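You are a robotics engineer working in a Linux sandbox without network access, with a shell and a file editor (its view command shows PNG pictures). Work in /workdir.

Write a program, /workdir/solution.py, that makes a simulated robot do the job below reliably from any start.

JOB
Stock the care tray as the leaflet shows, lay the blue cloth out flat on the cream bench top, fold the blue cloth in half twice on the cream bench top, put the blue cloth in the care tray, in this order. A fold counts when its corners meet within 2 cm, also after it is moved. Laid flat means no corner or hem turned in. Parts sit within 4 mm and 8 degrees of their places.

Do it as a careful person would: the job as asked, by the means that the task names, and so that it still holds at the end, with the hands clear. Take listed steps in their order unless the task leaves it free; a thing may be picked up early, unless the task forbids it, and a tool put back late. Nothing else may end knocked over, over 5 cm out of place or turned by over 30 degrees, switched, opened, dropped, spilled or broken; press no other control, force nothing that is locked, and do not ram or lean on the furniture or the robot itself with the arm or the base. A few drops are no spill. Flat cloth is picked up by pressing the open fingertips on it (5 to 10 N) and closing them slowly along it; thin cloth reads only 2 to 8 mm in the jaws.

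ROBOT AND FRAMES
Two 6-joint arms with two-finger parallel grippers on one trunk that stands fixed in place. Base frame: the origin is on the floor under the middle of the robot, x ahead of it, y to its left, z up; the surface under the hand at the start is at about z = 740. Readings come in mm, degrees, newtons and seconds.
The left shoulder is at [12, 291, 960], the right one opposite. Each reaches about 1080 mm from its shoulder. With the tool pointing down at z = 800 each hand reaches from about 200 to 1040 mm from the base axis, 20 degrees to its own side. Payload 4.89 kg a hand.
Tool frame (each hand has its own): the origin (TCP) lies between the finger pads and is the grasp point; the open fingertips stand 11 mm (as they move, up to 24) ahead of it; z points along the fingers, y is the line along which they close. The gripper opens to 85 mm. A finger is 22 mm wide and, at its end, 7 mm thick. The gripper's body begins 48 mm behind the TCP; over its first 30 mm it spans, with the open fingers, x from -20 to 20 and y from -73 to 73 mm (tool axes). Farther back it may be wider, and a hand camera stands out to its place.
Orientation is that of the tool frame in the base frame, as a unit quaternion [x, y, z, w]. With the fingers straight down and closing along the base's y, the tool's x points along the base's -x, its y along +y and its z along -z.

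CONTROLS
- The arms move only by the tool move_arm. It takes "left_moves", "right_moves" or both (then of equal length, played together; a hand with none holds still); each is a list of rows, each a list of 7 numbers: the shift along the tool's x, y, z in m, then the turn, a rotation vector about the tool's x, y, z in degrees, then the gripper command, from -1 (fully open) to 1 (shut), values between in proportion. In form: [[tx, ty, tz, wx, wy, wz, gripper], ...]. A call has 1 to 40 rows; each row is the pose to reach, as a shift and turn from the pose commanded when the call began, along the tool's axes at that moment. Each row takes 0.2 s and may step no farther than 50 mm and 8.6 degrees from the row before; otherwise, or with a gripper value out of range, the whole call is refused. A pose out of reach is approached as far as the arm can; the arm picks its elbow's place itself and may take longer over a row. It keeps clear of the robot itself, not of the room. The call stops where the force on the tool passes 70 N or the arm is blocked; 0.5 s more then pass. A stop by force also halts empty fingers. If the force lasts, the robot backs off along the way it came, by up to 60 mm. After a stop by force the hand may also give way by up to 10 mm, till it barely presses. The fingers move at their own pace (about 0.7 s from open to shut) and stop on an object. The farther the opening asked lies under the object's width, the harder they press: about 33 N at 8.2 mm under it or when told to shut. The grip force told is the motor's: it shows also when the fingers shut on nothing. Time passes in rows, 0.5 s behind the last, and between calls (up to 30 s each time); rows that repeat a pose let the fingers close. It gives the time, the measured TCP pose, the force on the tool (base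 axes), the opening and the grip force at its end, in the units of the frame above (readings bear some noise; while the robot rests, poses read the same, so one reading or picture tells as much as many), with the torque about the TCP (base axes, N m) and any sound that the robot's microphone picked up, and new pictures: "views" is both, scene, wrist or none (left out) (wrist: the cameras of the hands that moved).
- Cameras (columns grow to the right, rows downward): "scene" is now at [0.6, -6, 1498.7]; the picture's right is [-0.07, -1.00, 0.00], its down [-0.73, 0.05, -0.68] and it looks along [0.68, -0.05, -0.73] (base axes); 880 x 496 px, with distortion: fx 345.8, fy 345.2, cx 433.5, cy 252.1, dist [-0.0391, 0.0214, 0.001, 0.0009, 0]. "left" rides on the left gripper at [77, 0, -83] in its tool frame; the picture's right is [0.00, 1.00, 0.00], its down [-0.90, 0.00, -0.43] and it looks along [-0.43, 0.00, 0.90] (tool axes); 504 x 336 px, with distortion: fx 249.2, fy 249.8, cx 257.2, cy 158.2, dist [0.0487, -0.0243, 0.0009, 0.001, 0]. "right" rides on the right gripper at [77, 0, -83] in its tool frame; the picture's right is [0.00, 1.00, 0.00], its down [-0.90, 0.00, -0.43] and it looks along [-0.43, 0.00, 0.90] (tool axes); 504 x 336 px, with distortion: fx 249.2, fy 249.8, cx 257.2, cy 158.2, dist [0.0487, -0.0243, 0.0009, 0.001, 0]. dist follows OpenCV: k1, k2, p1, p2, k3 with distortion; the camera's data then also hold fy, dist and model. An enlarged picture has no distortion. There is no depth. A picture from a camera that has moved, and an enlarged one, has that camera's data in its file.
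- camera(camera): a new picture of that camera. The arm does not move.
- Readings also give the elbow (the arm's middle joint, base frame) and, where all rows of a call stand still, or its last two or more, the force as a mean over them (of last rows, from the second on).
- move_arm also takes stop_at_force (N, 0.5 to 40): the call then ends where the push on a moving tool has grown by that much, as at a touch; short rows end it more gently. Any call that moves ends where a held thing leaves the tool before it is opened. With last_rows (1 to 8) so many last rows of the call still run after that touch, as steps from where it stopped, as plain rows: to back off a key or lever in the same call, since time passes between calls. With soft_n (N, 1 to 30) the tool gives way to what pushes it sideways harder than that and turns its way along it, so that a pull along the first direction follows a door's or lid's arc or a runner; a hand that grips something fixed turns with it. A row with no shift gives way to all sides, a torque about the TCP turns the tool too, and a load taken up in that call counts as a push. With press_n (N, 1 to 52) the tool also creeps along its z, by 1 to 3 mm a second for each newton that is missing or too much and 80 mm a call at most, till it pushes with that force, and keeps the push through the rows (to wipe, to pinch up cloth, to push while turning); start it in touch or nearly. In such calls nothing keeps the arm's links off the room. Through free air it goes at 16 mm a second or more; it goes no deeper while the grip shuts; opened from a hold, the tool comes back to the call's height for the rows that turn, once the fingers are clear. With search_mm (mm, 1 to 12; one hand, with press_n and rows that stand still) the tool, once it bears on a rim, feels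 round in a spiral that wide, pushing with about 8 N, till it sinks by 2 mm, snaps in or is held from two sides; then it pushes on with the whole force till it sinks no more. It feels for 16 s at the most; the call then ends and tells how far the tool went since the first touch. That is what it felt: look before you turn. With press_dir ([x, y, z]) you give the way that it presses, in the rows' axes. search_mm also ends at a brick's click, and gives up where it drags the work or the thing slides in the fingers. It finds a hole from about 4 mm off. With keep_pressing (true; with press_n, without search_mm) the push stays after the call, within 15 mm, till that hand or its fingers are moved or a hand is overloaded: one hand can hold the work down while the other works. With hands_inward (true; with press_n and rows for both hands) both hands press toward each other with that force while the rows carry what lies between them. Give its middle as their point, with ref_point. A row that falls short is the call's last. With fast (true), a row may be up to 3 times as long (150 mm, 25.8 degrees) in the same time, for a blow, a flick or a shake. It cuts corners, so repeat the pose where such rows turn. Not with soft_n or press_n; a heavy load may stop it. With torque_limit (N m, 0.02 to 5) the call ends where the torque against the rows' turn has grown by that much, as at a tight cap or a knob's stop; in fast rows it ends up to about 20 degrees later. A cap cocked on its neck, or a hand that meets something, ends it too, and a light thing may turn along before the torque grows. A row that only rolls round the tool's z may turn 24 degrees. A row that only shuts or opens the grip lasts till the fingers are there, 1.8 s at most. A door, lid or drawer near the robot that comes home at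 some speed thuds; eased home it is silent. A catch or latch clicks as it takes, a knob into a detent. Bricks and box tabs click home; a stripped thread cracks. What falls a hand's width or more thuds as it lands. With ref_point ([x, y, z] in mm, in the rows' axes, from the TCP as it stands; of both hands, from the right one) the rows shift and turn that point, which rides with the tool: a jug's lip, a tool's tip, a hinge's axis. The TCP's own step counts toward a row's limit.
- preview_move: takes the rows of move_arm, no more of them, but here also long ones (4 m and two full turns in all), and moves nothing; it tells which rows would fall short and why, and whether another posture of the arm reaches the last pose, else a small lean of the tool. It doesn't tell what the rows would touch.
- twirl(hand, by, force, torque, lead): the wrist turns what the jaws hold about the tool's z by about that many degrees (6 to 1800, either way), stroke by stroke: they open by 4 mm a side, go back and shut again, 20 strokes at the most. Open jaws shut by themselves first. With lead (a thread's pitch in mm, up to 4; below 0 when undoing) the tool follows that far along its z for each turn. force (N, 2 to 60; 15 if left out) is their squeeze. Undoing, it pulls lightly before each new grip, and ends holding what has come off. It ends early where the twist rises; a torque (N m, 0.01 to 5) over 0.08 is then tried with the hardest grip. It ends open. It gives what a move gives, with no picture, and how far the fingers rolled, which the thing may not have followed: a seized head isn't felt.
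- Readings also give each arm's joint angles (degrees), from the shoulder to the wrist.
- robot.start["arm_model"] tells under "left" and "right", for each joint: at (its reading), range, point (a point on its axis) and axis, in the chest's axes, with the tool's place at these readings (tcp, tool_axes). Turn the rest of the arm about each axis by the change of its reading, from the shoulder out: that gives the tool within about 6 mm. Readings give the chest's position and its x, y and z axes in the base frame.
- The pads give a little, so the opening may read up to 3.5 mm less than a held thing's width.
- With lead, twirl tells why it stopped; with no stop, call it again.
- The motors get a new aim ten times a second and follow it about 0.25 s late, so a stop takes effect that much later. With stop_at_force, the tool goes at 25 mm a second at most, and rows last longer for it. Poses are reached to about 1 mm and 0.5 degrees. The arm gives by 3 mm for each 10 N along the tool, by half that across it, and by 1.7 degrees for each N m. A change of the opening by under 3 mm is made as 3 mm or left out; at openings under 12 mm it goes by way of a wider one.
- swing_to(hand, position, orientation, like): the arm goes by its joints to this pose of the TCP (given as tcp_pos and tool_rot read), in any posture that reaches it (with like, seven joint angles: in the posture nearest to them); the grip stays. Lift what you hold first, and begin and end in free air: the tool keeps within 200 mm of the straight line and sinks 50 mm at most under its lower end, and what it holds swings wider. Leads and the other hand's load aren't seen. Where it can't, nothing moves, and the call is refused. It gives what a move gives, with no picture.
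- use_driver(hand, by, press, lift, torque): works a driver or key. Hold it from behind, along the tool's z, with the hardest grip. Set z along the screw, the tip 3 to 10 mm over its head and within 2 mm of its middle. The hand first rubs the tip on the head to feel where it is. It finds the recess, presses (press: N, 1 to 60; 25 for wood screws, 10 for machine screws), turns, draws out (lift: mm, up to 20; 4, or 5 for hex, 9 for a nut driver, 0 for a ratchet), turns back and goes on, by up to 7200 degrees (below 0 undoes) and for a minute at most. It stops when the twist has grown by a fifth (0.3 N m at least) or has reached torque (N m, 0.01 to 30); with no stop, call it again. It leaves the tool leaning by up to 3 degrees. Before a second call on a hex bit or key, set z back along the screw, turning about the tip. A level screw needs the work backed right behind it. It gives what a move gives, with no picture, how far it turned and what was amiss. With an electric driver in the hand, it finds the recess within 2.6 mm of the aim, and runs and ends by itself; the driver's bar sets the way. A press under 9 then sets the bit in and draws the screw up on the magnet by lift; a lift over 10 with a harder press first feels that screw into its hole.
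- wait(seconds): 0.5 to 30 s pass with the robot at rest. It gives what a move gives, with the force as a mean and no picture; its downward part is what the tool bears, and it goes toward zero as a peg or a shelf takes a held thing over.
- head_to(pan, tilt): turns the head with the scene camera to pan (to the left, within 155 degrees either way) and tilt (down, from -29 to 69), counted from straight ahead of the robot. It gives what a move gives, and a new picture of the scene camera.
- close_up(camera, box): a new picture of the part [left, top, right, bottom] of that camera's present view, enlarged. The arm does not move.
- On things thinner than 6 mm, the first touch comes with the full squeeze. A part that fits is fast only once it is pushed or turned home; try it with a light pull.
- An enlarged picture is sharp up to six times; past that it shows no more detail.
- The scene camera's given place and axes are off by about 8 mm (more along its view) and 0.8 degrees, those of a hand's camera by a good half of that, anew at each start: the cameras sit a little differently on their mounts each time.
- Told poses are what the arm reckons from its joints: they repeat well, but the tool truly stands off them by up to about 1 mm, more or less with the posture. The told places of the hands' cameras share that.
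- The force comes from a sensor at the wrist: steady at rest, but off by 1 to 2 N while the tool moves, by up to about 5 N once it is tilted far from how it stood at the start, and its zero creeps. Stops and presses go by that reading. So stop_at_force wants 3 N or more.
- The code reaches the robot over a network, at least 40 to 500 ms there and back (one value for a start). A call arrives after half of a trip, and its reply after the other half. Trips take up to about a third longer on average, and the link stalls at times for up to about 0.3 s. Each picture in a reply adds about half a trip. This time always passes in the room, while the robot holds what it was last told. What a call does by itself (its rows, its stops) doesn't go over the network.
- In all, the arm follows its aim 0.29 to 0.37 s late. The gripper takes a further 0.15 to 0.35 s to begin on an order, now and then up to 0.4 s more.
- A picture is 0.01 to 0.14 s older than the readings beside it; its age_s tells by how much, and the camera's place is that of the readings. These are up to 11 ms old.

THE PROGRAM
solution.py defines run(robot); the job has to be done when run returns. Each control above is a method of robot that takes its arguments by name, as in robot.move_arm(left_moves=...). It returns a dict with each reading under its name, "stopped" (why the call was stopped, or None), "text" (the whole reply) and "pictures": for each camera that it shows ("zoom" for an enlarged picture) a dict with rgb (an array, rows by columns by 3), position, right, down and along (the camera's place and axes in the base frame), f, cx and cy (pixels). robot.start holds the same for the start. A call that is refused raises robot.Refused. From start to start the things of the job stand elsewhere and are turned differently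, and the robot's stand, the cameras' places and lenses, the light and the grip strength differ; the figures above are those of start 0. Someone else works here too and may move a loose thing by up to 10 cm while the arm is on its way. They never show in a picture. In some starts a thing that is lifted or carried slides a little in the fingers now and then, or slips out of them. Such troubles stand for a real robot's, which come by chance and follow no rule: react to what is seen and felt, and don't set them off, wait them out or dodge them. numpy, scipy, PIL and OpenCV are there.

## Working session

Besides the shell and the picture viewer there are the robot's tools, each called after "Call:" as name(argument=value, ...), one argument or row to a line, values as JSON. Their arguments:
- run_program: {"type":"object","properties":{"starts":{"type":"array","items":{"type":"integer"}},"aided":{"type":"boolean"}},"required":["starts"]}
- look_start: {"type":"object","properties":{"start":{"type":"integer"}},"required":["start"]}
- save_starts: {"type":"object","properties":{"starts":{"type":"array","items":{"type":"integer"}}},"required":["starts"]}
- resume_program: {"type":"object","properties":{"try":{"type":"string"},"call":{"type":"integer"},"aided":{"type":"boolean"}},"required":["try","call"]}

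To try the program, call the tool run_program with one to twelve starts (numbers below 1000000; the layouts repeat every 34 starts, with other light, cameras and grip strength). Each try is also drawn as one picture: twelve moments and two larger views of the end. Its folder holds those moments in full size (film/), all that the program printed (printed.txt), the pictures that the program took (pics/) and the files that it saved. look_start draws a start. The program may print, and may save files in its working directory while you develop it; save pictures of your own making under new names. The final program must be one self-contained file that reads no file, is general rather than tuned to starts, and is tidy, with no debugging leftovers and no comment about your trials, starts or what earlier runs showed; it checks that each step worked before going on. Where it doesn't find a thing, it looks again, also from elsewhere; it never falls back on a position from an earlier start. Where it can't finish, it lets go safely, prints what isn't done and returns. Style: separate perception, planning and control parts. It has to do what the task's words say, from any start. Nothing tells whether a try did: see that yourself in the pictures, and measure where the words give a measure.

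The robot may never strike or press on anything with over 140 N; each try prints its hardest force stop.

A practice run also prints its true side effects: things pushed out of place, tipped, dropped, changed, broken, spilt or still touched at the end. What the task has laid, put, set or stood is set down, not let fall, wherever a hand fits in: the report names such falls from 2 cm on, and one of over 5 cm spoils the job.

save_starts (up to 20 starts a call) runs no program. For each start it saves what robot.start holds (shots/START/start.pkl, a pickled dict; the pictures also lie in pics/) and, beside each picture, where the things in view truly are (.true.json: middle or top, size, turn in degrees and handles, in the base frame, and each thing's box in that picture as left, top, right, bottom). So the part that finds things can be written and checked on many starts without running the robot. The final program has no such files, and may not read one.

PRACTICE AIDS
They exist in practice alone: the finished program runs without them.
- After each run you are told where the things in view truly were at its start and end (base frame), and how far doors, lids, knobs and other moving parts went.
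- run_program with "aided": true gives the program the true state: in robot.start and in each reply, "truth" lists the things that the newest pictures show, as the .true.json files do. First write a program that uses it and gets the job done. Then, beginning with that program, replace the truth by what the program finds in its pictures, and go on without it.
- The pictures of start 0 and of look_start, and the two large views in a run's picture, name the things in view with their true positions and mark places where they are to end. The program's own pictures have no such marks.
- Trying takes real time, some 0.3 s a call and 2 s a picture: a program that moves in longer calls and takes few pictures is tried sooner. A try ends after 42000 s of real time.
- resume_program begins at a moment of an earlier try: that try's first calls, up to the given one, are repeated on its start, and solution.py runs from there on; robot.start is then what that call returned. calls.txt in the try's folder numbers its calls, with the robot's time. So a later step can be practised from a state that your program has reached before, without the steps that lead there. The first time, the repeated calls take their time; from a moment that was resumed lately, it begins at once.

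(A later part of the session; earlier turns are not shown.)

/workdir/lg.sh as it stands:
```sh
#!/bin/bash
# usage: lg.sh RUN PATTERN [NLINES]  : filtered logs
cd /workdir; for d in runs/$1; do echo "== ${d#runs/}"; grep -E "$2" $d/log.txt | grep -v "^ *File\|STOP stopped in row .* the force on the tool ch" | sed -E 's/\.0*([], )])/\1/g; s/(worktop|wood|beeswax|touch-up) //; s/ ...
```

```bash
cd /workdir; W=140 ./lg.sh '066_*' 'DROP|examine|nudge|Error|Trouble|STOCKED|LOST' 60
```

```text
== 066_start10
136 #109 nudge (left 0 [946.6,37.1,806.2] [-35,-0.4,0])
152 #111 nudge at [0.6,0.5,-1.9] [-0.5,0.9,0.5]
155 #112 nudge end [0.5,0.3,-2.3] [-0.2,0.4,-0.3]
164 #122 examine 3 0.53 0.84 ([949.8,33.8,760] 45.7 -0.07) ([-0.2,-0.2,0] 90)
164 #122 examine 3 0.42 0.84 ([950,34,759.8] 45.2 -1.01) ([0,0,-0.2] 90)
164 #122 nudge (left 0 [947.6,36,806.3] [-35,-0.5,0])
181 #124 nudge at [-0.3,0.9,-1.6] [-0.9,0.7,2]
183 #125 nudge end [-0.1,0.9,-2] [-0.2,1,-0.4]
191 #135 examine 3 0.55 0.86 ([949.9,33.9,760] 45.6 -0.01) ([-0.1,-0.1,0] 90)
191 #135 examine 3 0.42 0.58 ([917.3,26,784.6] -72.8 -52.5) ([-32.7,-8,24.6] 90)
191 #135 nudge (left 0 [947.7,36.1,806.3] [-35,-0.4,0])
207 #137 nudge at [0.6,0.4,-1.4] [-0.5,0.9,1.1]
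210 #138 nudge end [1,0.1,-1.3] [0.3,0.7,-0.2]
217 #148 examine 3 0.55 0.82 ([949.8,33.7,759.9] 46.2 0.13) ([-0.2,-0.3,-0.1] 90)
217 #148 examine 3 0.44 0.56 ([898.6,31.3,797.8] -46.5 -56.7) ([-51.4,-2.7,37.8] 90)
217 #148 nudge (left 0 [947.6,35.8,806.2] [-35,-0.7,0])
233 #150 nudge at [-0.9,-0.3,-1.5] [0.4,0.7,1.4]
236 #151 nudge end [0.6,0.4,-1.4] [0.1,0.1,0.4]
244 #161 examine 3 0.56 0.85 ([949.9,33.7,760] 45.9 0.10) ([-0.1,-0.3,0] 90)
244 #161 examine 3 0.42 0.52 ([900.3,29.4,796.7] -47.4 -55.5) ([-49.7,-4.6,36.7] 90)
244 #161 nudge (left 0 [947.6,35.8,806.3] [-35,-0.5,0])
260 #163 nudge at [-0.4,-0.5,-1.4] [0.2,1,1]
262 #164 nudge end [-0.1,-0.2,-1.7] [0.6,0,0.2]
270 #174 examine 3 0.54 0.85 ([949.7,33.7,760] 46.1 0.33) ([-0.3,-0.3,0] 90)
270 #174 examine 3 0.43 0.54 ([910.4,25.7,796.6] -58 -41.7) ([-39.6,-8.3,36.6] 90)
270 #174 nudge (left 0 [947.5,35.9,806.3] [-35,-0.7,0])
285 #176 nudge at [-0.2,0,-1.3] [1,0.6,0.7]
289 #177 nudge end [-0.1,-1,-2.4] [0.5,0.5,0.2]
296 #187 examine 3 0.53 0.88 ([949.7,33.7,760] 45.7 0.09) ([-0.3,-0.3,-0] 90)
296 #187 examine 3 0.42 0.49 ([899.1,30.7,799.4] -46.5 -55.5) ([-50.9,-3.3,39.4] 90)
296 #187 nudge (left 0 [947.5,35.9,806.3] [-35,-0.5,0])
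312 #189 nudge at [-0.3,0.2,-1.9] [0,0.8,0.5]
315 #190 nudge end [-0.1,-0,-1.6] [0.5,1,-0.4]
323 #200 examine 3 0.53 0.81 ([950,33.7,760] 46.3 0.12) ([-0,-0.3,-0] 90)
323 #200 examine 3 0.43 0.83 ([950,33.6,759.7] 46.3 0.37) ([0,-0.4,-0.3] 90)
323 #200 nudge (left 0 [947.8,35.9,806.3] [-35,-0.8,0])
338 #202 nudge at [-0.6,-0.6,-1.5] [0.2,1,1.3]
341 #203 nudge end [-0.3,0.4,-1.7] [0.7,0.4,0.4]
349 #213 examine 3 0.55 0.83 ([950.1,33.9,760] 46.3 0.15) ([0.1,-0.1,-0] 90)
349 #213 examine 3 0.43 0.82 ([950.2,33.8,759.8] 46.4 0.37) ([0.2,-0.2,-0.2] 90)
349 #213 nudge (left 0 [947.9,36,806.3] [-35,-0.8,0])
364 #215 nudge at [-0.2,0.1,-1.4] [-0.4,1.1,1.4]
367 #216 nudge end [0,0.7,-1.8] [0.7,0.7,0.7]
377 #226 examine 3 0.55 0.87 ([949.8,33.9,760] 45.7 -0.06) ([-0.2,-0.1,0] 90)
377 #226 examine 3 0.43 0.55 ([908.2,22.8,791.3] -53 -49.6) ([-41.8,-11.2,31.3] 90)
377 #226 nudge (left 0 [947.6,36,806.3] [-35,-0.4,0])
393 #228 nudge at [0.8,-0,-1.3] [0.4,0.8,0.1]
396 #229 nudge end [0.9,-0.4,-1.1] [0.4,1.2,-0.1]
404 #239 examine 3 0.56 0.84 ([950.1,33.7,759.8] 45.7 0.26) ([0.1,-0.3,-0.2] 90)
404 #239 examine 3 0.43 0.55 ([904.4,37.9,790.3] -62.3 -44.7) ([-45.6,3.9,30.3] 90)
404 #239 nudge (left 0 [947.9,35.8,806.1] [-35,-0.4,0])
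420 #241 nudge at [0.5,-0.2,-0.9] [0.3,0.8,2]
422 #242 nudge end [0,0.1,-0.9] [1,0.8,0.3]
433 #252 examine 3 0.53 0.86 ([949.9,34,760] 45.7 0.02) ([-0.1,-0,0] 90)
433 #252 examine 3 0.43 0.52 ([898.3,31.3,797.8] -45.4 -57.1) ([-51.7,-2.7,37.8] 90)
433 #252 nudge (left 0 [947.7,36.1,806.4] [-35,-0.4,0])
448 #254 nudge at [-0.2,0.4,-1.7] [-0.3,1,1]
450 #255 nudge end [0.5,0.4,-1.6] [0.7,1.6,-0.2]
raise Trouble(f"the {kind.name} is not in its hole")
<run_path>.Trouble: the oil bottle is not in its hole
== 066_start11
112 #73 DROP oil bottle blockedge ([55.3,-33.3,83] 0)
125 #84 examine 3 0.25 0.56 ([629.4,-62.4,799] -109.1 90) ([1.4,4.6,33] 90)
125 #84 examine 3 0.47 0.83 ([627.9,-67,765.8] 84.5 0.03) ([-0.1,-0,-0.2] 90)
125 #84 examine 3 0.48 0.87 ([627.9,-67,765.5] 84.5 0.10) ([-0.1,0,-0.5] 90)
179 #112 examine 3 0.43 0.84 ([825.4,131.4,793.3] -6.36 89.9) ([0.4,0.4,0.3] 0)
179 #112 examine 3 0.44 0.57 ([829.9,132.8,798.5] -169.1 73) ([4.9,1.8,5.5] 0)
266 #161 DROP soap bottle blockedge ([39.7,-27,56] 6)
278 #172 examine 3 0.49 0.90 ([625.1,-126.4,795.8] 46 89.9) ([0.1,-0.4,0.8] 0)
278 #172 examine 3 0.24 0.56 ([625.4,-155.7,786] 87.8 0.07) ([0.4,-29.7,-9] 0)
278 #172 examine 3 0.52 0.70 ([626.5,-118.4,797.4] -100.9 78.4) ([1.5,7.6,2.4] 0)
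352 #220 DROP jar onwall ([-32,106.8,66] 0)
365 #231 examine 3 0.40 0.59 ([800.1,-62.5,766] -139.8 90) ([32.1,10.5,-40] 0)
365 #231 examine 3 0.47 0.57 ([778,-57.9,764] -64.6 -0.01) ([10,15.1,-42] 0)
365 #231 examine 3 0.57 0.59 ([773.3,-62.3,792.9] -49 -50.8) ([5.3,10.7,-13.1] 0)
389 #243 examine 3 0.43 0.61 ([857.4,-90.9,766.1] -123 90) ([23.4,-1.9,2.1] 90)
389 #243 examine 3 0.67 0.75 ([834,-89.3,764.1] -6.30 -0.08) ([0,-0.3,0.1] 90)
389 #243 examine 3 0.71 0.65 ([834,-88.9,764] -4.02 -6.88) ([-0,0.1,0] 90)
439 #270 examine 3 0.50 0.60 ([843.7,-377.9,766] 138.6 90) ([-15.3,8.1,2] 90)
439 #270 examine 3 0.67 0.78 ([859,-386.9,763.9] 132.4 -0.14) ([-0,-0.9,-0.1] 90)
439 #270 examine 3 0.73 0.87 ([859.2,-386.6,762.8] 131.9 -1.78) ([0.2,-0.6,-1.2] 90)
485 #297 examine 3 0.72 0.79 ([880,-406.3,765.9] 104.5 90) ([-0,-0.3,-0.1] 0)
485 #297 examine 3 0.67 0.58 ([883.7,-401.6,764.3] -80.5 -0.28) ([3.7,4.4,-1.7] 0)
485 #297 examine 3 0.77 0.62 ([867.3,-406.4,795] -0.31 -43.2) ([-12.7,-0.4,29] 0)
562 #348 DROP stick nearwall ([-63.9,-83.6,41] 0)
574 #359 examine 3 0.33 0.88 ([582.2,-21.7,781.5] 34.6 89.9) ([0.2,0.3,0.5] 0)
574 #359 examine 3 0.20 0.61 ([596,-14.7,756.5] -46.9 -0.03) ([14,7.3,-24.5] 0)
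574 #359 examine 3 0.52 0.78 ([589,-24.3,782.9] 158.1 76.4) ([7,-2.3,1.9] 0)
615 #386 examine 3 0.30 0.91 ([582.3,-21.5,781.6] 70 89.9) ([-0.7,-0.5,0.6] 0)
615 #386 examine 3 0.50 0.76 ([588.8,-23.6,783.2] 162.1 77.1) ([5.8,-2.6,2.2] 0)
656 #413 examine 3 0.30 0.93 ([582.2,-21.6,781.4] 73.7 89.9) ([0.2,-0.6,0.4] 0)
656 #413 examine 3 0.21 0 None None
656 #413 examine 3 0.53 0.74 ([589.1,-23.7,782.8] 162.1 76.7) ([7.1,-2.7,1.8] 0)
698 #440 examine 3 0.29 0.90 ([581.5,-21.3,781.5] 59 89.9) ([-0.5,-0.3,0.5] 0)
698 #440 examine 3 0.20 0 None None
698 #440 examine 3 0.49 0.70 ([588.3,-23.3,782.4] 162 77.1) ([6.3,-2.3,1.4] 0)
740 #467 examine 3 0.32 0.92 ([581.5,-20.9,781.6] 96.2 89.9) ([-0.5,0.1,0.6] 0)
740 #467 examine 3 0.21 0 None None
740 #467 examine 3 0.48 0.70 ([593,-23.9,784.6] 164.9 67.2) ([11,-2.9,3.6] 0)
780 #494 examine 3 0.31 0.91 ([581.8,-20.2,781.5] 74.3 89.9) ([-0.2,-0.2,0.5] 0)
780 #494 examine 3 0.48 0.70 ([590.3,-20.5,783] 177.9 74.3) ([8.3,-0.5,2] 0)
821 #521 examine 3 0.31 0.88 ([581.7,-20.3,781.5] 109.5 89.9) ([-0.3,-0.3,0.5] 0)
821 #521 examine 3 0.20 0 None None
821 #521 examine 3 0.51 0.73 ([588.4,-22.5,782.8] 161.6 76.7) ([6.4,-2.5,1.8] 0)
861 #548 examine 3 0.31 0.89 ([581.5,-20,781.6] 41.1 89.9) ([-0.5,0,0.6] 0)
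861 #548 examine 3 0.21 0 None None
861 #548 examine 3 0.47 0.76 ([588.8,-22.3,782.5] 160.1 76.1) ([6.8,-2.3,1.5] 0)
903 #575 examine 3 0.31 0.90 ([581.6,-20,781.4] 107 89.9) ([-0.4,-0,0.4] 0)
903 #575 examine 3 0.20 0 None None
903 #575 examine 3 0.52 0.71 ([592,-23.3,784.4] 163.2 68.9) ([10,-3.3,3.4] 0)
944 #602 examine 3 0.31 0.89 ([581.5,-19.8,781.4] 70.1 89.9) ([0.5,0.2,0.4] 0)
944 #602 examine 3 0.53 0.70 ([592.5,-23,784.3] 164 68.4) ([11.5,-3,3.3] 0)
985 #629 examine 3 0.30 0.91 ([580.7,-19.7,781.5] 37.3 89.9) ([-0.3,0.3,0.5] 0)
985 #629 examine 3 0.21 0 None None
985 #629 examine 3 0.52 0.68 ([591.8,-23.4,784.2] 161.2 67.8) ([10.8,-3.4,3.2] 0)
1026 #656 examine 3 0.30 0.86 ([580.4,-19.1,781.6] 49.6 89.9) ([-0.6,-0.1,0.6] 0)
1026 #656 examine 3 0.53 0.71 ([587.4,-21,783.2] 164.9 76.5) ([6.4,-2,2.2] 0)
1067 #683 examine 3 0.32 0.88 ([580.8,-19,781.7] 33.7 89.9) ([-0.2,-0,0.7] 0)
1067 #683 examine 3 0.52 0.73 ([587.2,-20.9,783.3] 164.5 77.7) ([6.2,-1.9,2.3] 0)
raise Trouble(f"the {kind.name} is not in its hole")
<run_path>.Trouble: the stick is not in its hole
== 066_start12
226 #156 examine 3 0.69 0.89 ([915.2,-212.9,755.8] -13.6 0.64) ([0.2,0.1,-0.2] 90)
226 #156 examine 3 0.68 0.88 ([915.2,-212.9,755.6] -13.6 1.17) ([0.2,0.1,-0.4] 90)
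247 #168 examine 3 0.46 0.51 ([934.7,-154.7,789] -79.3 90) ([5.7,-1.7,33] 90)
247 #168 examine 3 0.82 0.85 ([929.1,-153.2,756] 4.05 0.31) ([0.1,-0.2,-0] 90)
247 #168 examine 3 0.73 0.85 ([929.1,-153.2,756] 4.06 0.63) ([0.1,-0.2,-0] 90)
292 #195 examine 3 0.46 0.49 ([688.1,-469.6,789] -130.5 90) ([10.1,-13.6,33] 90)
292 #195 examine 3 0.72 0.85 ([678,-455.3,755.7] 126.2 -0.08) ([0,0.7,-0.3] 90)
292 #195 examine 3 0.69 0.86 ([678.1,-455.3,755.6] 126.2 -0.21) ([0.1,0.7,-0.4] 90)
337 #222 examine 3 0.55 0.92 ([706.2,-495.4,789.5] 99.8 89.9) ([0.2,-0.4,0.5] 0)
337 #222 examine 3 0.28 0.26 ([696.2,-448.7,756] 110.3 -0.01) ([-9.8,46.3,-33] 0)
337 #222 examine 3 0.50 0.89 ([706.1,-495.4,790] 116.4 89.8) ([0.1,-0.4,1] 0)
424 #276 DROP jar blockedge ([-6.5,-4.9,30] 90)
435 #287 examine 3 0.34 0.56 ([731.3,-197.5,772] 164.2 90) ([19.3,5.5,2] 90)
435 #287 examine 3 0.56 0.89 ([712.1,-203.5,770.3] 81.1 -0.19) ([0.1,-0.5,0.3] 90)
435 #287 examine 3 0.62 0.63 ([715.4,-204.1,770.7] 89.9 -3.17) ([3.4,-1.1,0.7] 90)
477 #314 examine 3 0.71 0.89 ([705.8,-480.1,766.1] 23.6 89.9) ([-0.2,-0.1,0.1] 0)
477 #314 examine 3 0.67 0.56 ([712.2,-479.7,764.1] -103.9 -0.05) ([6.2,0.3,-1.9] 0)
477 #314 examine 3 0.77 0.61 ([704.2,-478.6,790.2] -48.8 -58.5) ([-1.8,1.4,24.2] 0)
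539 #362 DROP stick onwall ([-47.8,56.8,17] 90)
550 #373 examine 3 0.43 0.65 ([755.5,-168.5,781.1] -60.2 89.9) ([-24.5,4.5,24.1] 90)
550 #373 examine 3 0.58 0.88 ([779.2,-173.5,756.4] -11.9 0.25) ([-0.8,-0.5,-0.6] 90)
550 #373 examine 3 0.57 0.86 ([779.2,-173.4,756.2] -12.1 0.87) ([-0.8,-0.4,-0.8] 90)
594 #400 examine 3 0.44 0.49 ([903.2,-386,775] 88.3 90) ([8.2,-20,24] 90)
594 #400 examine 3 0.70 0.75 ([894.9,-365.8,750.7] -46.4 -0.10) ([-0.1,0.2,-0.3] 90)
594 #400 examine 3 0.70 0.75 ([894.9,-365.8,751.2] -46.3 -1.35) ([-0.1,0.2,0.2] 90)
638 #427 examine 3 0.40 0.46 ([913.2,-326.5,775] 44.7 90) ([-10.8,10.5,24] 90)
638 #427 examine 3 0.72 0.76 ([924,-337.2,750.2] -44.4 0.23) ([-0,-0.2,-0.8] 90)
638 #427 examine 3 0.63 0.78 ([924.2,-337.3,749.9] 135.6 0.03) ([0.2,-0.3,-1.1] 90)
681 #454 examine 3 0.35 0.48 ([902.4,-314.1,774.9] 54.5 90) ([2.4,-2.1,23.9] 90)
681 #454 examine 3 0.69 0.74 ([900.2,-311.8,750.6] -42.8 -0.10) ([0.2,0.2,-0.4] 90)
681 #454 examine 3 0.65 0.82 ([900,-311.8,751.3] -42.5 -2.18) ([0,0.2,0.3] 90)
722 #481 examine 3 0.43 0.54 ([905.8,-280.2,775] 89.8 90) ([-19.2,6.8,24] 90)
722 #481 examine 3 0.75 0.75 ([924.7,-286.7,750.5] -41.2 -0.12) ([-0.3,0.3,-0.5] 90)
722 #481 examine 3 0.66 0.83 ([924.9,-286.8,750.4] 138.9 0.96) ([-0.1,0.2,-0.6] 90)
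764 #508 examine 3 0.37 0.53 ([904.8,-326.1,775] -77.5 90) ([7.8,-11.1,24] 90)
764 #508 examine 3 0.68 0.75 ([896.9,-315.5,750.9] -42.8 -0.38) ([-0.1,-0.5,-0.1] 90)
764 #508 examine 3 0.66 0.84 ([897.1,-315.5,750.9] -42.7 -2.87) ([0.1,-0.5,-0.1] 90)
807 #535 examine 3 0.41 0.48 ([898.6,-280.5,775.1] 167.5 90) ([-19.4,14.5,24.1] 90)
807 #535 examine 3 0.75 0.85 ([918.7,-295.1,750.2] -42.1 0.05) ([0.7,-0.1,-0.8] 90)
807 #535 examine 3 0.66 0.85 ([918.9,-295.3,750.1] 138.3 1.20) ([0.9,-0.3,-0.9] 90)
851 #562 examine 3 0.44 0.47 ([898.3,-392.3,775] -86.8 90) ([6.3,-21.3,25] 90)
851 #562 examine 3 0.70 0.87 ([892.4,-371.5,750.5] -47 0.04) ([0.4,-0.5,0.5] 90)
851 #562 examine 3 0.66 0.82 ([892.5,-371.8,750.8] -46.6 -2.25) ([0.5,-0.8,0.8] 90)
895 #589 examine 3 0.39 0.48 ([909,-331.9,775] 55.7 90) ([-9,13.1,25] 90)
895 #589 examine 3 0.71 0.82 ([917.6,-345.3,750.3] -44.7 -0.04) ([-0.4,-0.3,0.3] 90)
895 #589 examine 3 0.62 0.82 ([917.8,-345.5,750.1] 135.3 0.14) ([-0.2,-0.5,0.1] 90)
939 #616 examine 3 0.45 0.51 ([899.2,-391,775] 71.2 90) ([7.2,-21,25] 90)
939 #616 examine 3 0.70 0.78 ([892.3,-370.2,750.5] -46.9 -0.03) ([0.3,-0.2,0.5] 90)
939 #616 examine 3 0.68 0.82 ([892.3,-370.4,751.3] -46.2 -2.66) ([0.3,-0.4,1.3] 90)
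982 #643 examine 3 0.37 0.48 ([896.4,-337,775] -120.4 90) ([-22.6,7,25] 90)
982 #643 examine 3 0.71 0.80 ([918.7,-343.9,750.2] -44.6 -0.01) ([-0.3,0.1,0.2] 90)
982 #643 examine 3 0.63 0.84 ([918.9,-344,750] 135.5 1) ([-0.1,-0,0] 90)
1027 #670 examine 3 0.45 0.48 ([902.1,-389.2,775] 150.8 90) ([8.1,-20.2,25] 90)
1027 #670 examine 3 0.70 0.77 ([893.9,-369.2,750.3] -46.5 0.12) ([-0.1,-0.2,0.3] 90)
1027 #670 examine 3 0.65 0.79 ([893.9,-369.5,750.8] -45.7 -2.39) ([-0.1,-0.5,0.8] 90)
1071 #697 examine 3 0.39 0.48 ([901.9,-326.9,775] 31.6 90) ([-17.1,17.1,25] 90)
1071 #697 examine 3 0.72 0.81 ([919.2,-344.2,750.5] -44.8 -0.47) ([0.2,-0.2,0.5] 90)
1071 #697 examine 3 0.63 0.83 ([919.5,-344.3,750.5] 135.4 2.06) ([0.5,-0.3,0.5] 90)
raise Trouble(f"the {kind.name} is not in its hole")
<run_path>.Trouble: the stick is not in its hole
== 066_start16
90 #73 DROP oil bottle block ([102.4,-30.2,59] 0)
101 #84 examine 3 0.33 0.60 ([644,-226,823] 20.3 89.9) ([-6,-3,24] 0)
101 #84 examine 3 0.21 0.54 ([622.4,-208.7,790] -16.6 0.10) ([-27.6,14.3,-9] 0)
101 #84 examine 3 0.39 0.59 ([662.6,-206.7,803.5] -127.2 66.4) ([12.6,16.3,4.5] 0)
124 #99 examine 3 0.30 0.58 ([643.8,-224.5,822.9] -91.1 89.9) ([-6.2,-1.5,23.9] 0)
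124 #99 examine 3 0.35 0.66 ([653.6,-220.4,800.1] -138 84.3) ([3.6,2.6,1.1] 0)
214 #156 examine 3 0.44 0.75 ([917.1,-241.7,793.1] 93.4 89.9) ([0.1,0.3,0.1] 0)
214 #156 examine 3 0.22 0.48 ([893.9,-241.4,759.9] 4.68 -0.06) ([-23.1,0.6,-33.1] 0)
214 #156 examine 3 0.46 0.63 ([921.5,-234.4,795.1] -122.1 78.1) ([4.5,7.6,2.1] 0)
272 #204 DROP soap bottle blockedge ([42.9,-49,78] 18)
281 #215 examine 3 0.35 0.58 ([639.1,-141.8,795] 126.1 90) ([-0.9,-23.8,33] 90)
281 #215 examine 3 0.66 0.89 ([640.2,-117.1,762.3] 86 -0.11) ([0.2,0.9,0.3] 90)
281 #215 examine 3 0.69 0.92 ([640.1,-117.1,762.7] 85.9 -0.50) ([0.1,0.9,0.7] 90)
319 #242 examine 3 0.58 0.78 ([637.9,-415,789.4] 86.2 89.9) ([-0.1,-0,0.4] 0)
319 #242 examine 3 0.28 0.45 ([637.3,-403.5,756] -61.9 0.03) ([-0.7,11.5,-33] 0)
319 #242 examine 3 0.54 0.72 ([642.7,-421.3,790.6] 126.2 79.1) ([4.7,-6.3,1.6] 0)
379 #290 DROP jar nearwall ([7.9,-40.3,30] 90)
390 #301 examine 3 0.36 0.61 ([683.4,-139.9,772] -18.5 90) ([36.4,-3.9,2] 90)
390 #301 examine 3 0.57 0.81 ([647.9,-136.3,770] -3.38 -0.20) ([0.9,-0.3,0] 90)
390 #301 examine 3 0.60 0.78 ([647.2,-136.3,771.3] -3.29 -1.61) ([0.2,-0.3,1.3] 90)
426 #328 examine 3 0.76 0.85 ([622.1,-385.1,766] -153 90) ([0.1,-0.1,0] 0)
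426 #328 examine 3 0.71 0.60 ([629.8,-389.7,764] -58.2 -0.04) ([7.8,-4.7,-2] 0)
426 #328 examine 3 0.80 0.69 ([609.2,-385.5,795.2] 0.83 -42.3) ([-12.8,-0.5,29.2] 0)
480 #379 DROP stick nearwall ([-72.3,-91.5,41] 0)
490 #390 examine 3 0.40 0.84 ([601.6,-51.7,781.4] 20 90) ([-0.4,0.3,0.4] 0)
490 #390 examine 3 0.23 0.60 ([606.7,-41.9,756.5] -46 -0.04) ([4.7,10.1,-24.5] 0)
490 #390 examine 3 0.54 0.83 ([610.6,-49.5,782.9] -166 73.6) ([8.6,2.5,1.9] 0)
521 #417 examine 3 0.32 0.83 ([601,-52,781.4] 0.96 90) ([-1,-0,0.4] 0)
521 #417 examine 3 0.21 0 None None
521 #417 examine 3 0.56 0.77 ([608.6,-54.7,783.1] 159.5 74.9) ([6.6,-2.7,2.1] 0)
551 #444 examine 3 0.33 0.75 ([600.8,-51.2,781.5] 23.6 89.9) ([-0.2,0.8,0.5] 0)
551 #444 examine 3 0.22 0 None None
551 #444 examine 3 0.50 0.70 ([610.3,-54.2,784.8] 163.7 69.9) ([9.3,-2.2,3.8] 0)
582 #471 examine 3 0.33 0.77 ([600.8,-50.6,781.1] 105.3 89.9) ([-0.2,0.4,0.1] 0)
582 #471 examine 3 0.20 0.57 ([612.8,-45.7,756.6] -41.6 -0.01) ([11.8,5.3,-24.4] 0)
582 #471 examine 3 0.52 0.73 ([610.2,-53.4,783] 163 72.5) ([9.2,-2.4,2] 0)
613 #498 examine 3 0.33 0.83 ([601,-50.8,781.2] 22.7 90) ([-0,0.2,0.2] 0)
613 #498 examine 3 0.52 0.71 ([610.8,-54.8,784.5] 160.9 68.6) ([9.8,-3.8,3.5] 0)
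644 #525 examine 3 0.34 0.78 ([600.3,-51.5,781.4] 25.2 89.9) ([-0.7,0.5,0.4] 0)
644 #525 examine 3 0.21 0.50 ([615.1,-41.5,756.6] -58.9 -0.09) ([14.1,10.5,-24.4] 0)
644 #525 examine 3 0.55 0.77 ([607.1,-53.8,782.9] 160.8 76.6) ([6.1,-1.8,1.9] 0)
673 #552 examine 3 0.33 0.78 ([600.3,-51.9,781.4] 26.8 89.9) ([-0.7,0.1,0.4] 0)
673 #552 examine 3 0.21 0.58 ([615.4,-41.3,756.7] -56.2 -0.14) ([14.4,10.7,-24.3] 0)
673 #552 examine 3 0.54 0.72 ([610.3,-55.3,784.6] 160.4 69.2) ([9.3,-3.3,3.6] 0)
729 #601 DROP pen blockedge ([41.4,3.2,42] 0)
745 #613 examine 3 0.23 0.42 ([839,-252.6,747] 175 0.03) ([151,-80.6,-35] 0)
745 #613 examine 3 0.33 0.65 ([795.1,-250,757.5] -176.2 69.1) ([107.1,-78,-24.5] 0)
745 #613 nudge (right 0 [802.1,-249.5,793.2] [34.9,2.3,0])
759 #615 nudge at [-0.4,0.3,0.6] [0,-0.7,0.6]
762 #616 nudge end [-0.1,0.2,0.9] [0.2,-0.6,0.1]
770 #626 examine 3 0.35 0.63 ([756.5,-241.2,806] 128.1 90) ([68.5,-69.2,24] 0)
770 #626 examine 3 0.37 0.64 ([761.8,-241.5,806.9] -99.5 73.9) ([73.8,-69.5,24.9] 0)
raise Trouble(f"the {kind.name} is not in its hole")
<run_path>.Trouble: the pen is not in its hole
== 066_start28
84 #70 DROP oil bottle block ([101.9,-8.2,51] 65)
94 #81 examine 3 0.31 0.57 ([684.4,-230.8,790] -4.60 -0) ([1.4,-0.8,-1] 65)
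94 #81 examine 3 0.37 0.92 ([683.9,-230.4,791] -8.14 24.9) ([0.9,-0.4,-0] 65)
132 #108 examine 3 0.45 0.85 ([636.6,-473.1,793.3] 36.1 89.9) ([0.6,-0.1,0.3] 0)
132 #108 examine 3 0.48 0.59 ([639.8,-469.4,797.5] -133.6 81) ([3.8,3.6,4.5] 0)
199 #159 DROP soap bottle blockedge ([46.6,16.2,79] 1)
210 #170 examine 3 0.35 0.56 ([714,-145,795] 135.8 90) ([-12,-37,33] 90)
210 #170 examine 3 0.53 0.87 ([726.7,-108,761.9] 82.2 -0.13) ([0.7,-0,-0.1] 90)
210 #170 examine 3 0.59 0.88 ([726.8,-108,761.6] 82.2 -0.19) ([0.8,-0,-0.4] 90)
248 #197 examine 3 0.54 0.89 ([919.3,-156.2,789.5] 119.3 89.9) ([1.3,-1.2,0.5] 0)
248 #197 examine 3 0.29 0.31 ([908.8,-149.5,756] 0.45 0.02) ([-9.2,5.5,-33] 0)
248 #197 examine 3 0.57 0.76 ([924.9,-159.2,790.4] 151.6 80.8) ([6.9,-4.2,1.4] 0)
311 #251 DROP jar onwall ([-6.1,48.2,30] 90)
321 #262 examine 3 0.40 0.54 ([764.5,-133.3,772] 50.9 90) ([10.5,-2.3,2] 90)
321 #262 examine 3 0.45 0.76 ([754.9,-132.2,770.1] 171.8 -0.06) ([0.9,-1.2,0.1] 90)
321 #262 examine 3 0.55 0.64 ([760.6,-133.6,784.1] 166.4 -23.6) ([6.6,-2.6,14.1] 90)
358 #289 examine 3 0.72 0.88 ([931.3,-136.5,766] 72.2 89.9) ([1.3,-1.5,0] 0)
358 #289 examine 3 0.64 0.55 ([933.8,-135.5,764] -31.7 0.09) ([3.8,-0.5,-2] 0)
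358 #289 examine 3 0.75 0.59 ([920.9,-132.2,795.5] -19.6 -47.1) ([-9.1,2.8,29.5] 0)
405 #331 examine 3 0.51 0.65 ([659.7,-230.2,795.8] -79.4 90) ([-0.3,-0.2,23.8] 0)
405 #331 examine 3 0.53 0.58 ([651.2,-234.1,793.9] 33.1 0.06) ([-8.8,-4.1,21.9] 0)
405 #331 examine 3 0.60 0.65 ([655,-221,803.9] -60.1 -52.1) ([-5,9,31.9] 0)
434 #352 examine 3 0.50 0.67 ([658.5,-230.2,795.9] 107.7 90) ([-1.5,-0.2,23.9] 0)
434 #352 examine 3 0.52 0.60 ([662.9,-230.5,794] 40 -0) ([2.9,-0.5,22] 0)
434 #352 examine 3 0.60 0.61 ([658.6,-223.6,801.4] -70.7 -58.6) ([-1.4,6.4,29.4] 0)
461 #373 examine 3 0.50 0.62 ([658,-230.2,795.9] 108.3 90) ([-2,-0.2,23.9] 0)
461 #373 examine 3 0.53 0.55 ([653.2,-234.1,793.9] 36.1 0.10) ([-6.8,-4.1,21.9] 0)
461 #373 examine 3 0.61 0.56 ([660.3,-225,786.8] -58.9 -42.1) ([0.3,5,14.8] 0)
491 #394 examine 3 0.50 0.64 ([657.9,-230.3,795.9] 106.1 90) ([-2.1,-0.3,23.9] 0)
491 #394 examine 3 0.52 0.54 ([660.4,-225.6,793.9] -99.5 0.14) ([0.4,4.4,21.9] 0)
491 #394 examine 3 0.59 0.63 ([650,-230.6,802.7] 2.07 -50.6) ([-10,-0.6,30.7] 0)
518 #415 examine 3 0.49 0.65 ([659.6,-230.4,795.9] 59 90) ([-0.4,-0.4,23.9] 0)
518 #415 examine 3 0.53 0.62 ([663.2,-228.4,793.8] 32.7 0.17) ([3.2,1.6,21.8] 0)
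518 #415 examine 3 0.60 0.59 ([656,-219.7,792.2] -61.9 -31.7) ([-4,10.3,20.2] 0)
546 #436 examine 3 0.51 0.58 ([658.3,-230.3,795.9] 66.7 90) ([-1.7,-0.3,23.9] 0)
546 #436 examine 3 0.52 0.57 ([660.1,-226.5,793.8] -99.6 0.21) ([0.1,3.5,21.8] 0)
546 #436 examine 3 0.60 0.70 ([647.6,-231.5,800.1] 4.61 -39.7) ([-12.4,-1.5,28.1] 0)
582 #463 examine 3 0.53 0.60 ([620.5,-339.9,766] -102.4 90) ([12.5,1.1,-14] 45)
582 #463 examine 3 0.63 0.55 ([612.1,-337.6,764.3] -68.9 -0.12) ([4.1,3.4,-15.7] 45)
582 #463 examine 3 0.73 0.67 ([618.4,-381.1,782.9] 82.1 -51.2) ([10.4,-40.1,2.9] 45)
609 #484 examine 3 0.56 0.58 ([614.6,-348,766] 33.2 90) ([6.6,-7,-14] 45)
609 #484 examine 3 0.63 0.61 ([613,-341.9,764.2] -70.3 -0.23) ([5,-0.9,-15.8] 45)
609 #484 examine 3 0.72 0.65 ([608.7,-340.9,782.8] -63.8 -32.8) ([0.7,0.1,2.8] 45)
628 #496 examine 3 0.50 0.60 ([617.6,-347.8,766] -109.7 90) ([6.6,-7.8,-14] 46)
628 #496 examine 3 0.60 0.58 ([614.6,-333.7,763.8] -70.3 0.17) ([3.6,6.3,-16.2] 46)
628 #496 examine 3 0.74 0.59 ([612,-340.5,782.5] -57.4 -32.8) ([1,-0.5,2.5] 46)
raise Trouble(f"the {kind.name} is not in its hole")
<run_path>.Trouble: the jar is not in its hole
== 066_start8
89 #73 DROP oil bottle onwall ([-18.1,26.8,26] 90)
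102 #84 examine 3 0.29 0.54 ([763.5,-192.6,799] -96.4 90) ([32.5,-1.6,33] 90)
102 #84 examine 3 0.59 0.84 ([729.9,-190.8,766.2] 179.3 -0) ([-1.1,0.2,0.2] 90)
102 #84 examine 3 0.58 0.86 ([729.9,-190.9,766.5] 179.4 0.21) ([-1.1,0.1,0.5] 90)
156 #113 examine 3 0.39 0.85 ([935.2,-142.6,793.2] 69.8 89.9) ([0.2,-0.6,0.2] 0)
156 #113 examine 3 0.20 0 None None
156 #113 examine 3 0.43 0.71 ([943.4,-146.1,795] 157.9 78.1) ([8.4,-4.1,2] 0)
227 #164 DROP soap bottle blockedge ([-76.8,-6.4,22] 90)
235 #175 examine 3 0.38 0.52 ([730.9,-138.6,795] 126.5 90) ([31.9,-6.6,33] 90)
235 #175 examine 3 0.81 0.95 ([697.7,-131.6,762.1] 162.1 0.13) ([-1.3,0.4,0.1] 90)
235 #175 examine 3 0.77 0.96 ([697.6,-131.6,762.2] 162.1 0.22) ([-1.4,0.4,0.2] 90)
276 #202 examine 3 0.59 0.89 ([945.9,-194.9,789.4] 83.2 89.8) ([-0.1,0.1,0.4] 0)
276 #202 examine 3 0.31 0.30 ([922.4,-203.4,756] 26.3 -0) ([-23.6,-8.4,-33] 0)
276 #202 examine 3 0.56 0.89 ([945.8,-194.9,789.7] 90.4 89.8) ([-0.2,0.1,0.7] 0)
338 #250 DROP jar onwall ([-4.2,55,30] 90)
349 #261 examine 3 0.38 0.60 ([771.3,-205.6,771.9] 25.7 90) ([11.3,0.4,1.9] 90)
349 #261 examine 3 0.47 0.72 ([759.8,-206.9,770] 179 0.36) ([-0.2,-0.9,0] 90)
349 #261 examine 3 0.60 0.74 ([759.7,-206.9,770.2] 179.2 0.93) ([-0.3,-0.9,0.2] 90)
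401 #290 examine 3 0.68 0.87 ([635.2,-456.8,766.2] -4.11 89.9) ([-0.8,0.2,0.2] 0)
401 #290 examine 3 0.61 0.58 ([637.7,-456.7,763.9] -62.1 0.19) ([1.7,0.3,-2.1] 0)
401 #290 examine 3 0.70 0.88 ([634.9,-456.6,766.7] -27.8 89) ([-1.1,0.4,0.7] 0)
458 #338 DROP stick blockedge ([9.2,20.9,17] 90)
466 #349 examine 3 0.33 0.62 ([722.6,-219.5,780.9] 152.3 90) ([-2.4,-1.5,23.9] 90)
466 #349 examine 3 0.59 0.86 ([724.3,-217.6,756.8] 59.8 -0.36) ([-0.7,0.4,-0.2] 90)
466 #349 examine 3 0.62 0.85 ([724.3,-217.5,756.9] 59.7 -1.29) ([-0.7,0.5,-0.1] 90)
502 #376 examine 3 0.50 0.97 ([907.3,-248.9,775.2] 70.3 89.9) ([0.3,0.1,0.2] 0)
502 #376 examine 3 0.26 0.36 ([911.6,-254.2,750.4] -42.7 0.02) ([4.6,-5.2,-24.6] 0)
502 #376 examine 3 0.50 0.98 ([907.2,-248.9,775.5] 90.9 89.9) ([0.2,0.1,0.5] 0)
554 #424 DROP pen onwall ([-56.1,172.2,7] 90)
563 #435 examine 3 0.29 0.39 ([877.8,-155.1,776] -52.8 90) ([0.8,-1.1,29] 90)
563 #435 examine 3 0.67 0.75 ([876.6,-154.2,747.7] -0.92 -0.39) ([-0.4,-0.2,0.7] 90)
563 #435 examine 3 0.57 0.84 ([876.4,-154.2,748] -1.07 -0.02) ([-0.6,-0.2,1] 90)
598 #462 examine 3 0.25 0.29 ([900.5,-199.5,776] -164.7 90) ([-39.5,3.5,29] 90)
598 #462 examine 3 0.67 0.78 ([939.7,-203,747.3] 144.1 -0.17) ([-0.3,-0,0.3] 90)
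598 #462 examine 3 0.65 0.85 ([939.6,-203.1,747.8] 144.3 0.78) ([-0.4,-0.1,0.8] 90)
636 #489 examine 3 0.66 0.93 ([968.4,-225.1,776.2] 4.36 89.9) ([-0.6,-0.1,0.2] 0)
636 #489 examine 3 0.29 0.28 ([964.5,-233,747.1] 59.4 0.02) ([-4.5,-8,-28.9] 0)
636 #489 examine 3 0.61 0.57 ([977.2,-230.1,778.6] 149.7 57.1) ([8.2,-5.1,2.6] 0)
668 #516 STOCKED
```

```bash
cd /workdir && wc -l src/*.py && cat mk.sh res.sh lg.sh && cat exp/w1.py exp/w2.py exp/g1.py
```

```text
   104 src/a_geometry.py
   145 src/b_things.py
   125 src/c_view.py
   230 src/d_room.py
   200 src/e_items.py
   199 src/f_cloth.py
   223 src/g_arms.py
   137 src/h_grasps.py
   312 src/i_cloth_plans.py
   203 src/j_fold_plans.py
   124 src/m_control.py
   475 src/p_stock.py
   448 src/q_cloth.py
    34 src/r_run.py
    99 src/z_debug.py
  3058 total
#!/bin/bash
cd /workdir; cat src/[a-x]_*.py src/z_debug.py exp/$1.py > solution.py; python3 -c "exec(open('solution.py').read().replace('open(\"log.txt\"','open(\"/dev/null\"'))" && date
#!/bin/bash
# usage: res.sh NAME RUNDIR... : build solution.py for resuming; calibrations of all given runs are embedded
cd /workdir; N=$1; shift
python3 - "$@" > exp/_pre.py <<'P'
import sys,pickle,base64
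out=[]
for r in sys.argv[1:]:
    s=int(r.split('_start')[1]); cal=pickle.load(open('runs/%s/cal.pkl'%r,'rb'))
    if len(cal)>3: st=cal[3]
    else:
        st=pickle.load(open('shots/%d/start.pkl'%s,'rb')); st={'arm_model':st['arm_model'],'chest position':st['chest position'],'pictures':{'scene':{'position':st['pictures']['scene']['position']}}}
    out.append((cal[:3],st,cal[4] if len(cal)>4 else False))
print('import base64\nPRE=pickle.loads(base64.b64decode(%r))'%base64.b64encode(pickle.dumps(out)))
print('''
class Proxy:
    def __init__(self, robot, start): self._r, self.start = robot, start
    def __getattr__(self, k): return getattr(self._r, k)
def resumed(robot):
    T = robot.head_to(pan=-5, tilt=48)["truth"]
    c = [t for t in T if t["name"] == "care tray" and "centre" in t][0]
    (mounts, refs, pl), st, stocked = min(PRE, key=lambda e: apart(e[0][2][1][0], c["centre"]) * 0.1 + abs(wrap(e[0][2][1][1] - c["yaw"])))
    world = World(); control = Control(Proxy(robot, {**robot.start, **st}), world); survey = Survey(control); _N[0] = 1
    control.mounts, survey.references = mounts, refs
    world.bench, world.tray, world.leaflet = Bench(*pl[0]), Tray(at(c["centre"], BENCH_Z), c["yaw"]), Leaflet(*pl[2])
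    control.rest(); T = control.call("camera", camera="scene")["truth"]
    for k in LEAFLET_ORDER:
        t = truth(k.name)
        if stocked: world.stocked.append(k)
        elif t: world.items[k] = Item(k, at(t["centre"], BENCH_Z), UP)
    return control, survey
''')
P
cat exp/_pre.py exp/$N.py > exp/_all.py; ./mk.sh _all
#!/bin/bash
# usage: lg.sh RUN PATTERN [NLINES]  : filtered logs
cd /workdir; for d in runs/$1; do echo "== ${d#runs/}"; grep -E "$2" $d/log.txt | grep -v "^ *File\|STOP stopped in row .* the force on the tool ch" | sed -E 's/\.0*([], )])/\1/g; s/(worktop|wood|beeswax|touch-up) //; s/^ +//' | cut -c1-${W:-130} | tail -${3:-100}; done

_seat = Stocking.seat
_dropped = set()
def _dropping(self, kind, grasp):
    if kind in _dropped: return _seat(self, kind, grasp)
    _dropped.add(kind)
    control, tray, hand = self.control, self.world.tray, grasp.hand
    rng = np.random.default_rng(int(abs(tray.centre[0]) // 8 + kind.height))
    spots = {"nearwall": (rng.uniform(-100, 20), rng.choice([-1, 1]) * (100 - kind.radius)), "onwall": (rng.uniform(-100, 20), np.sign(tray.axes[1][0]) * (108 + rng.uniform(-8, 8))),
             "blockedge": (55 + rng.uniform(-12, 3), rng.uniform(-70, 20)), "block": (rng.uniform(80, 125), rng.uniform(-60, -20))}
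    name = rng.choice(list(spots)[:4 if kind.height > 90 else 3]); axes = tool_axes(grasp.seat_yaw, grasp.pitch)
    if self.carry(hand, lambda: self.holding_over(hand, tray.point(*spots[name], 54), axes)):
        now = control.pose(hand); way = heading(rng.uniform(0, 360))
        control.play({hand: [Pose(now.p + way * d, now.R) for d in (-12, -12, 0, 12)]}, {hand: [control.asked[hand]] + [open_for(kind)] * 3})
        control.call("wait", seconds=1.5); control.look(hand); t = truth(kind.name)
        note("DROP", kind.name, name, t and (tray.local(t["centre"]), t["tilt"]))
    self.put_down(hand)
    return False
Stocking.seat = _dropping
Folding.run = lambda self: None
def run(robot):
    try:
        control, survey = resumed(robot); Folding(control, survey).run(); note("DONE"); control.rest()
    except Exception:
        note(traceback.format_exc())
```

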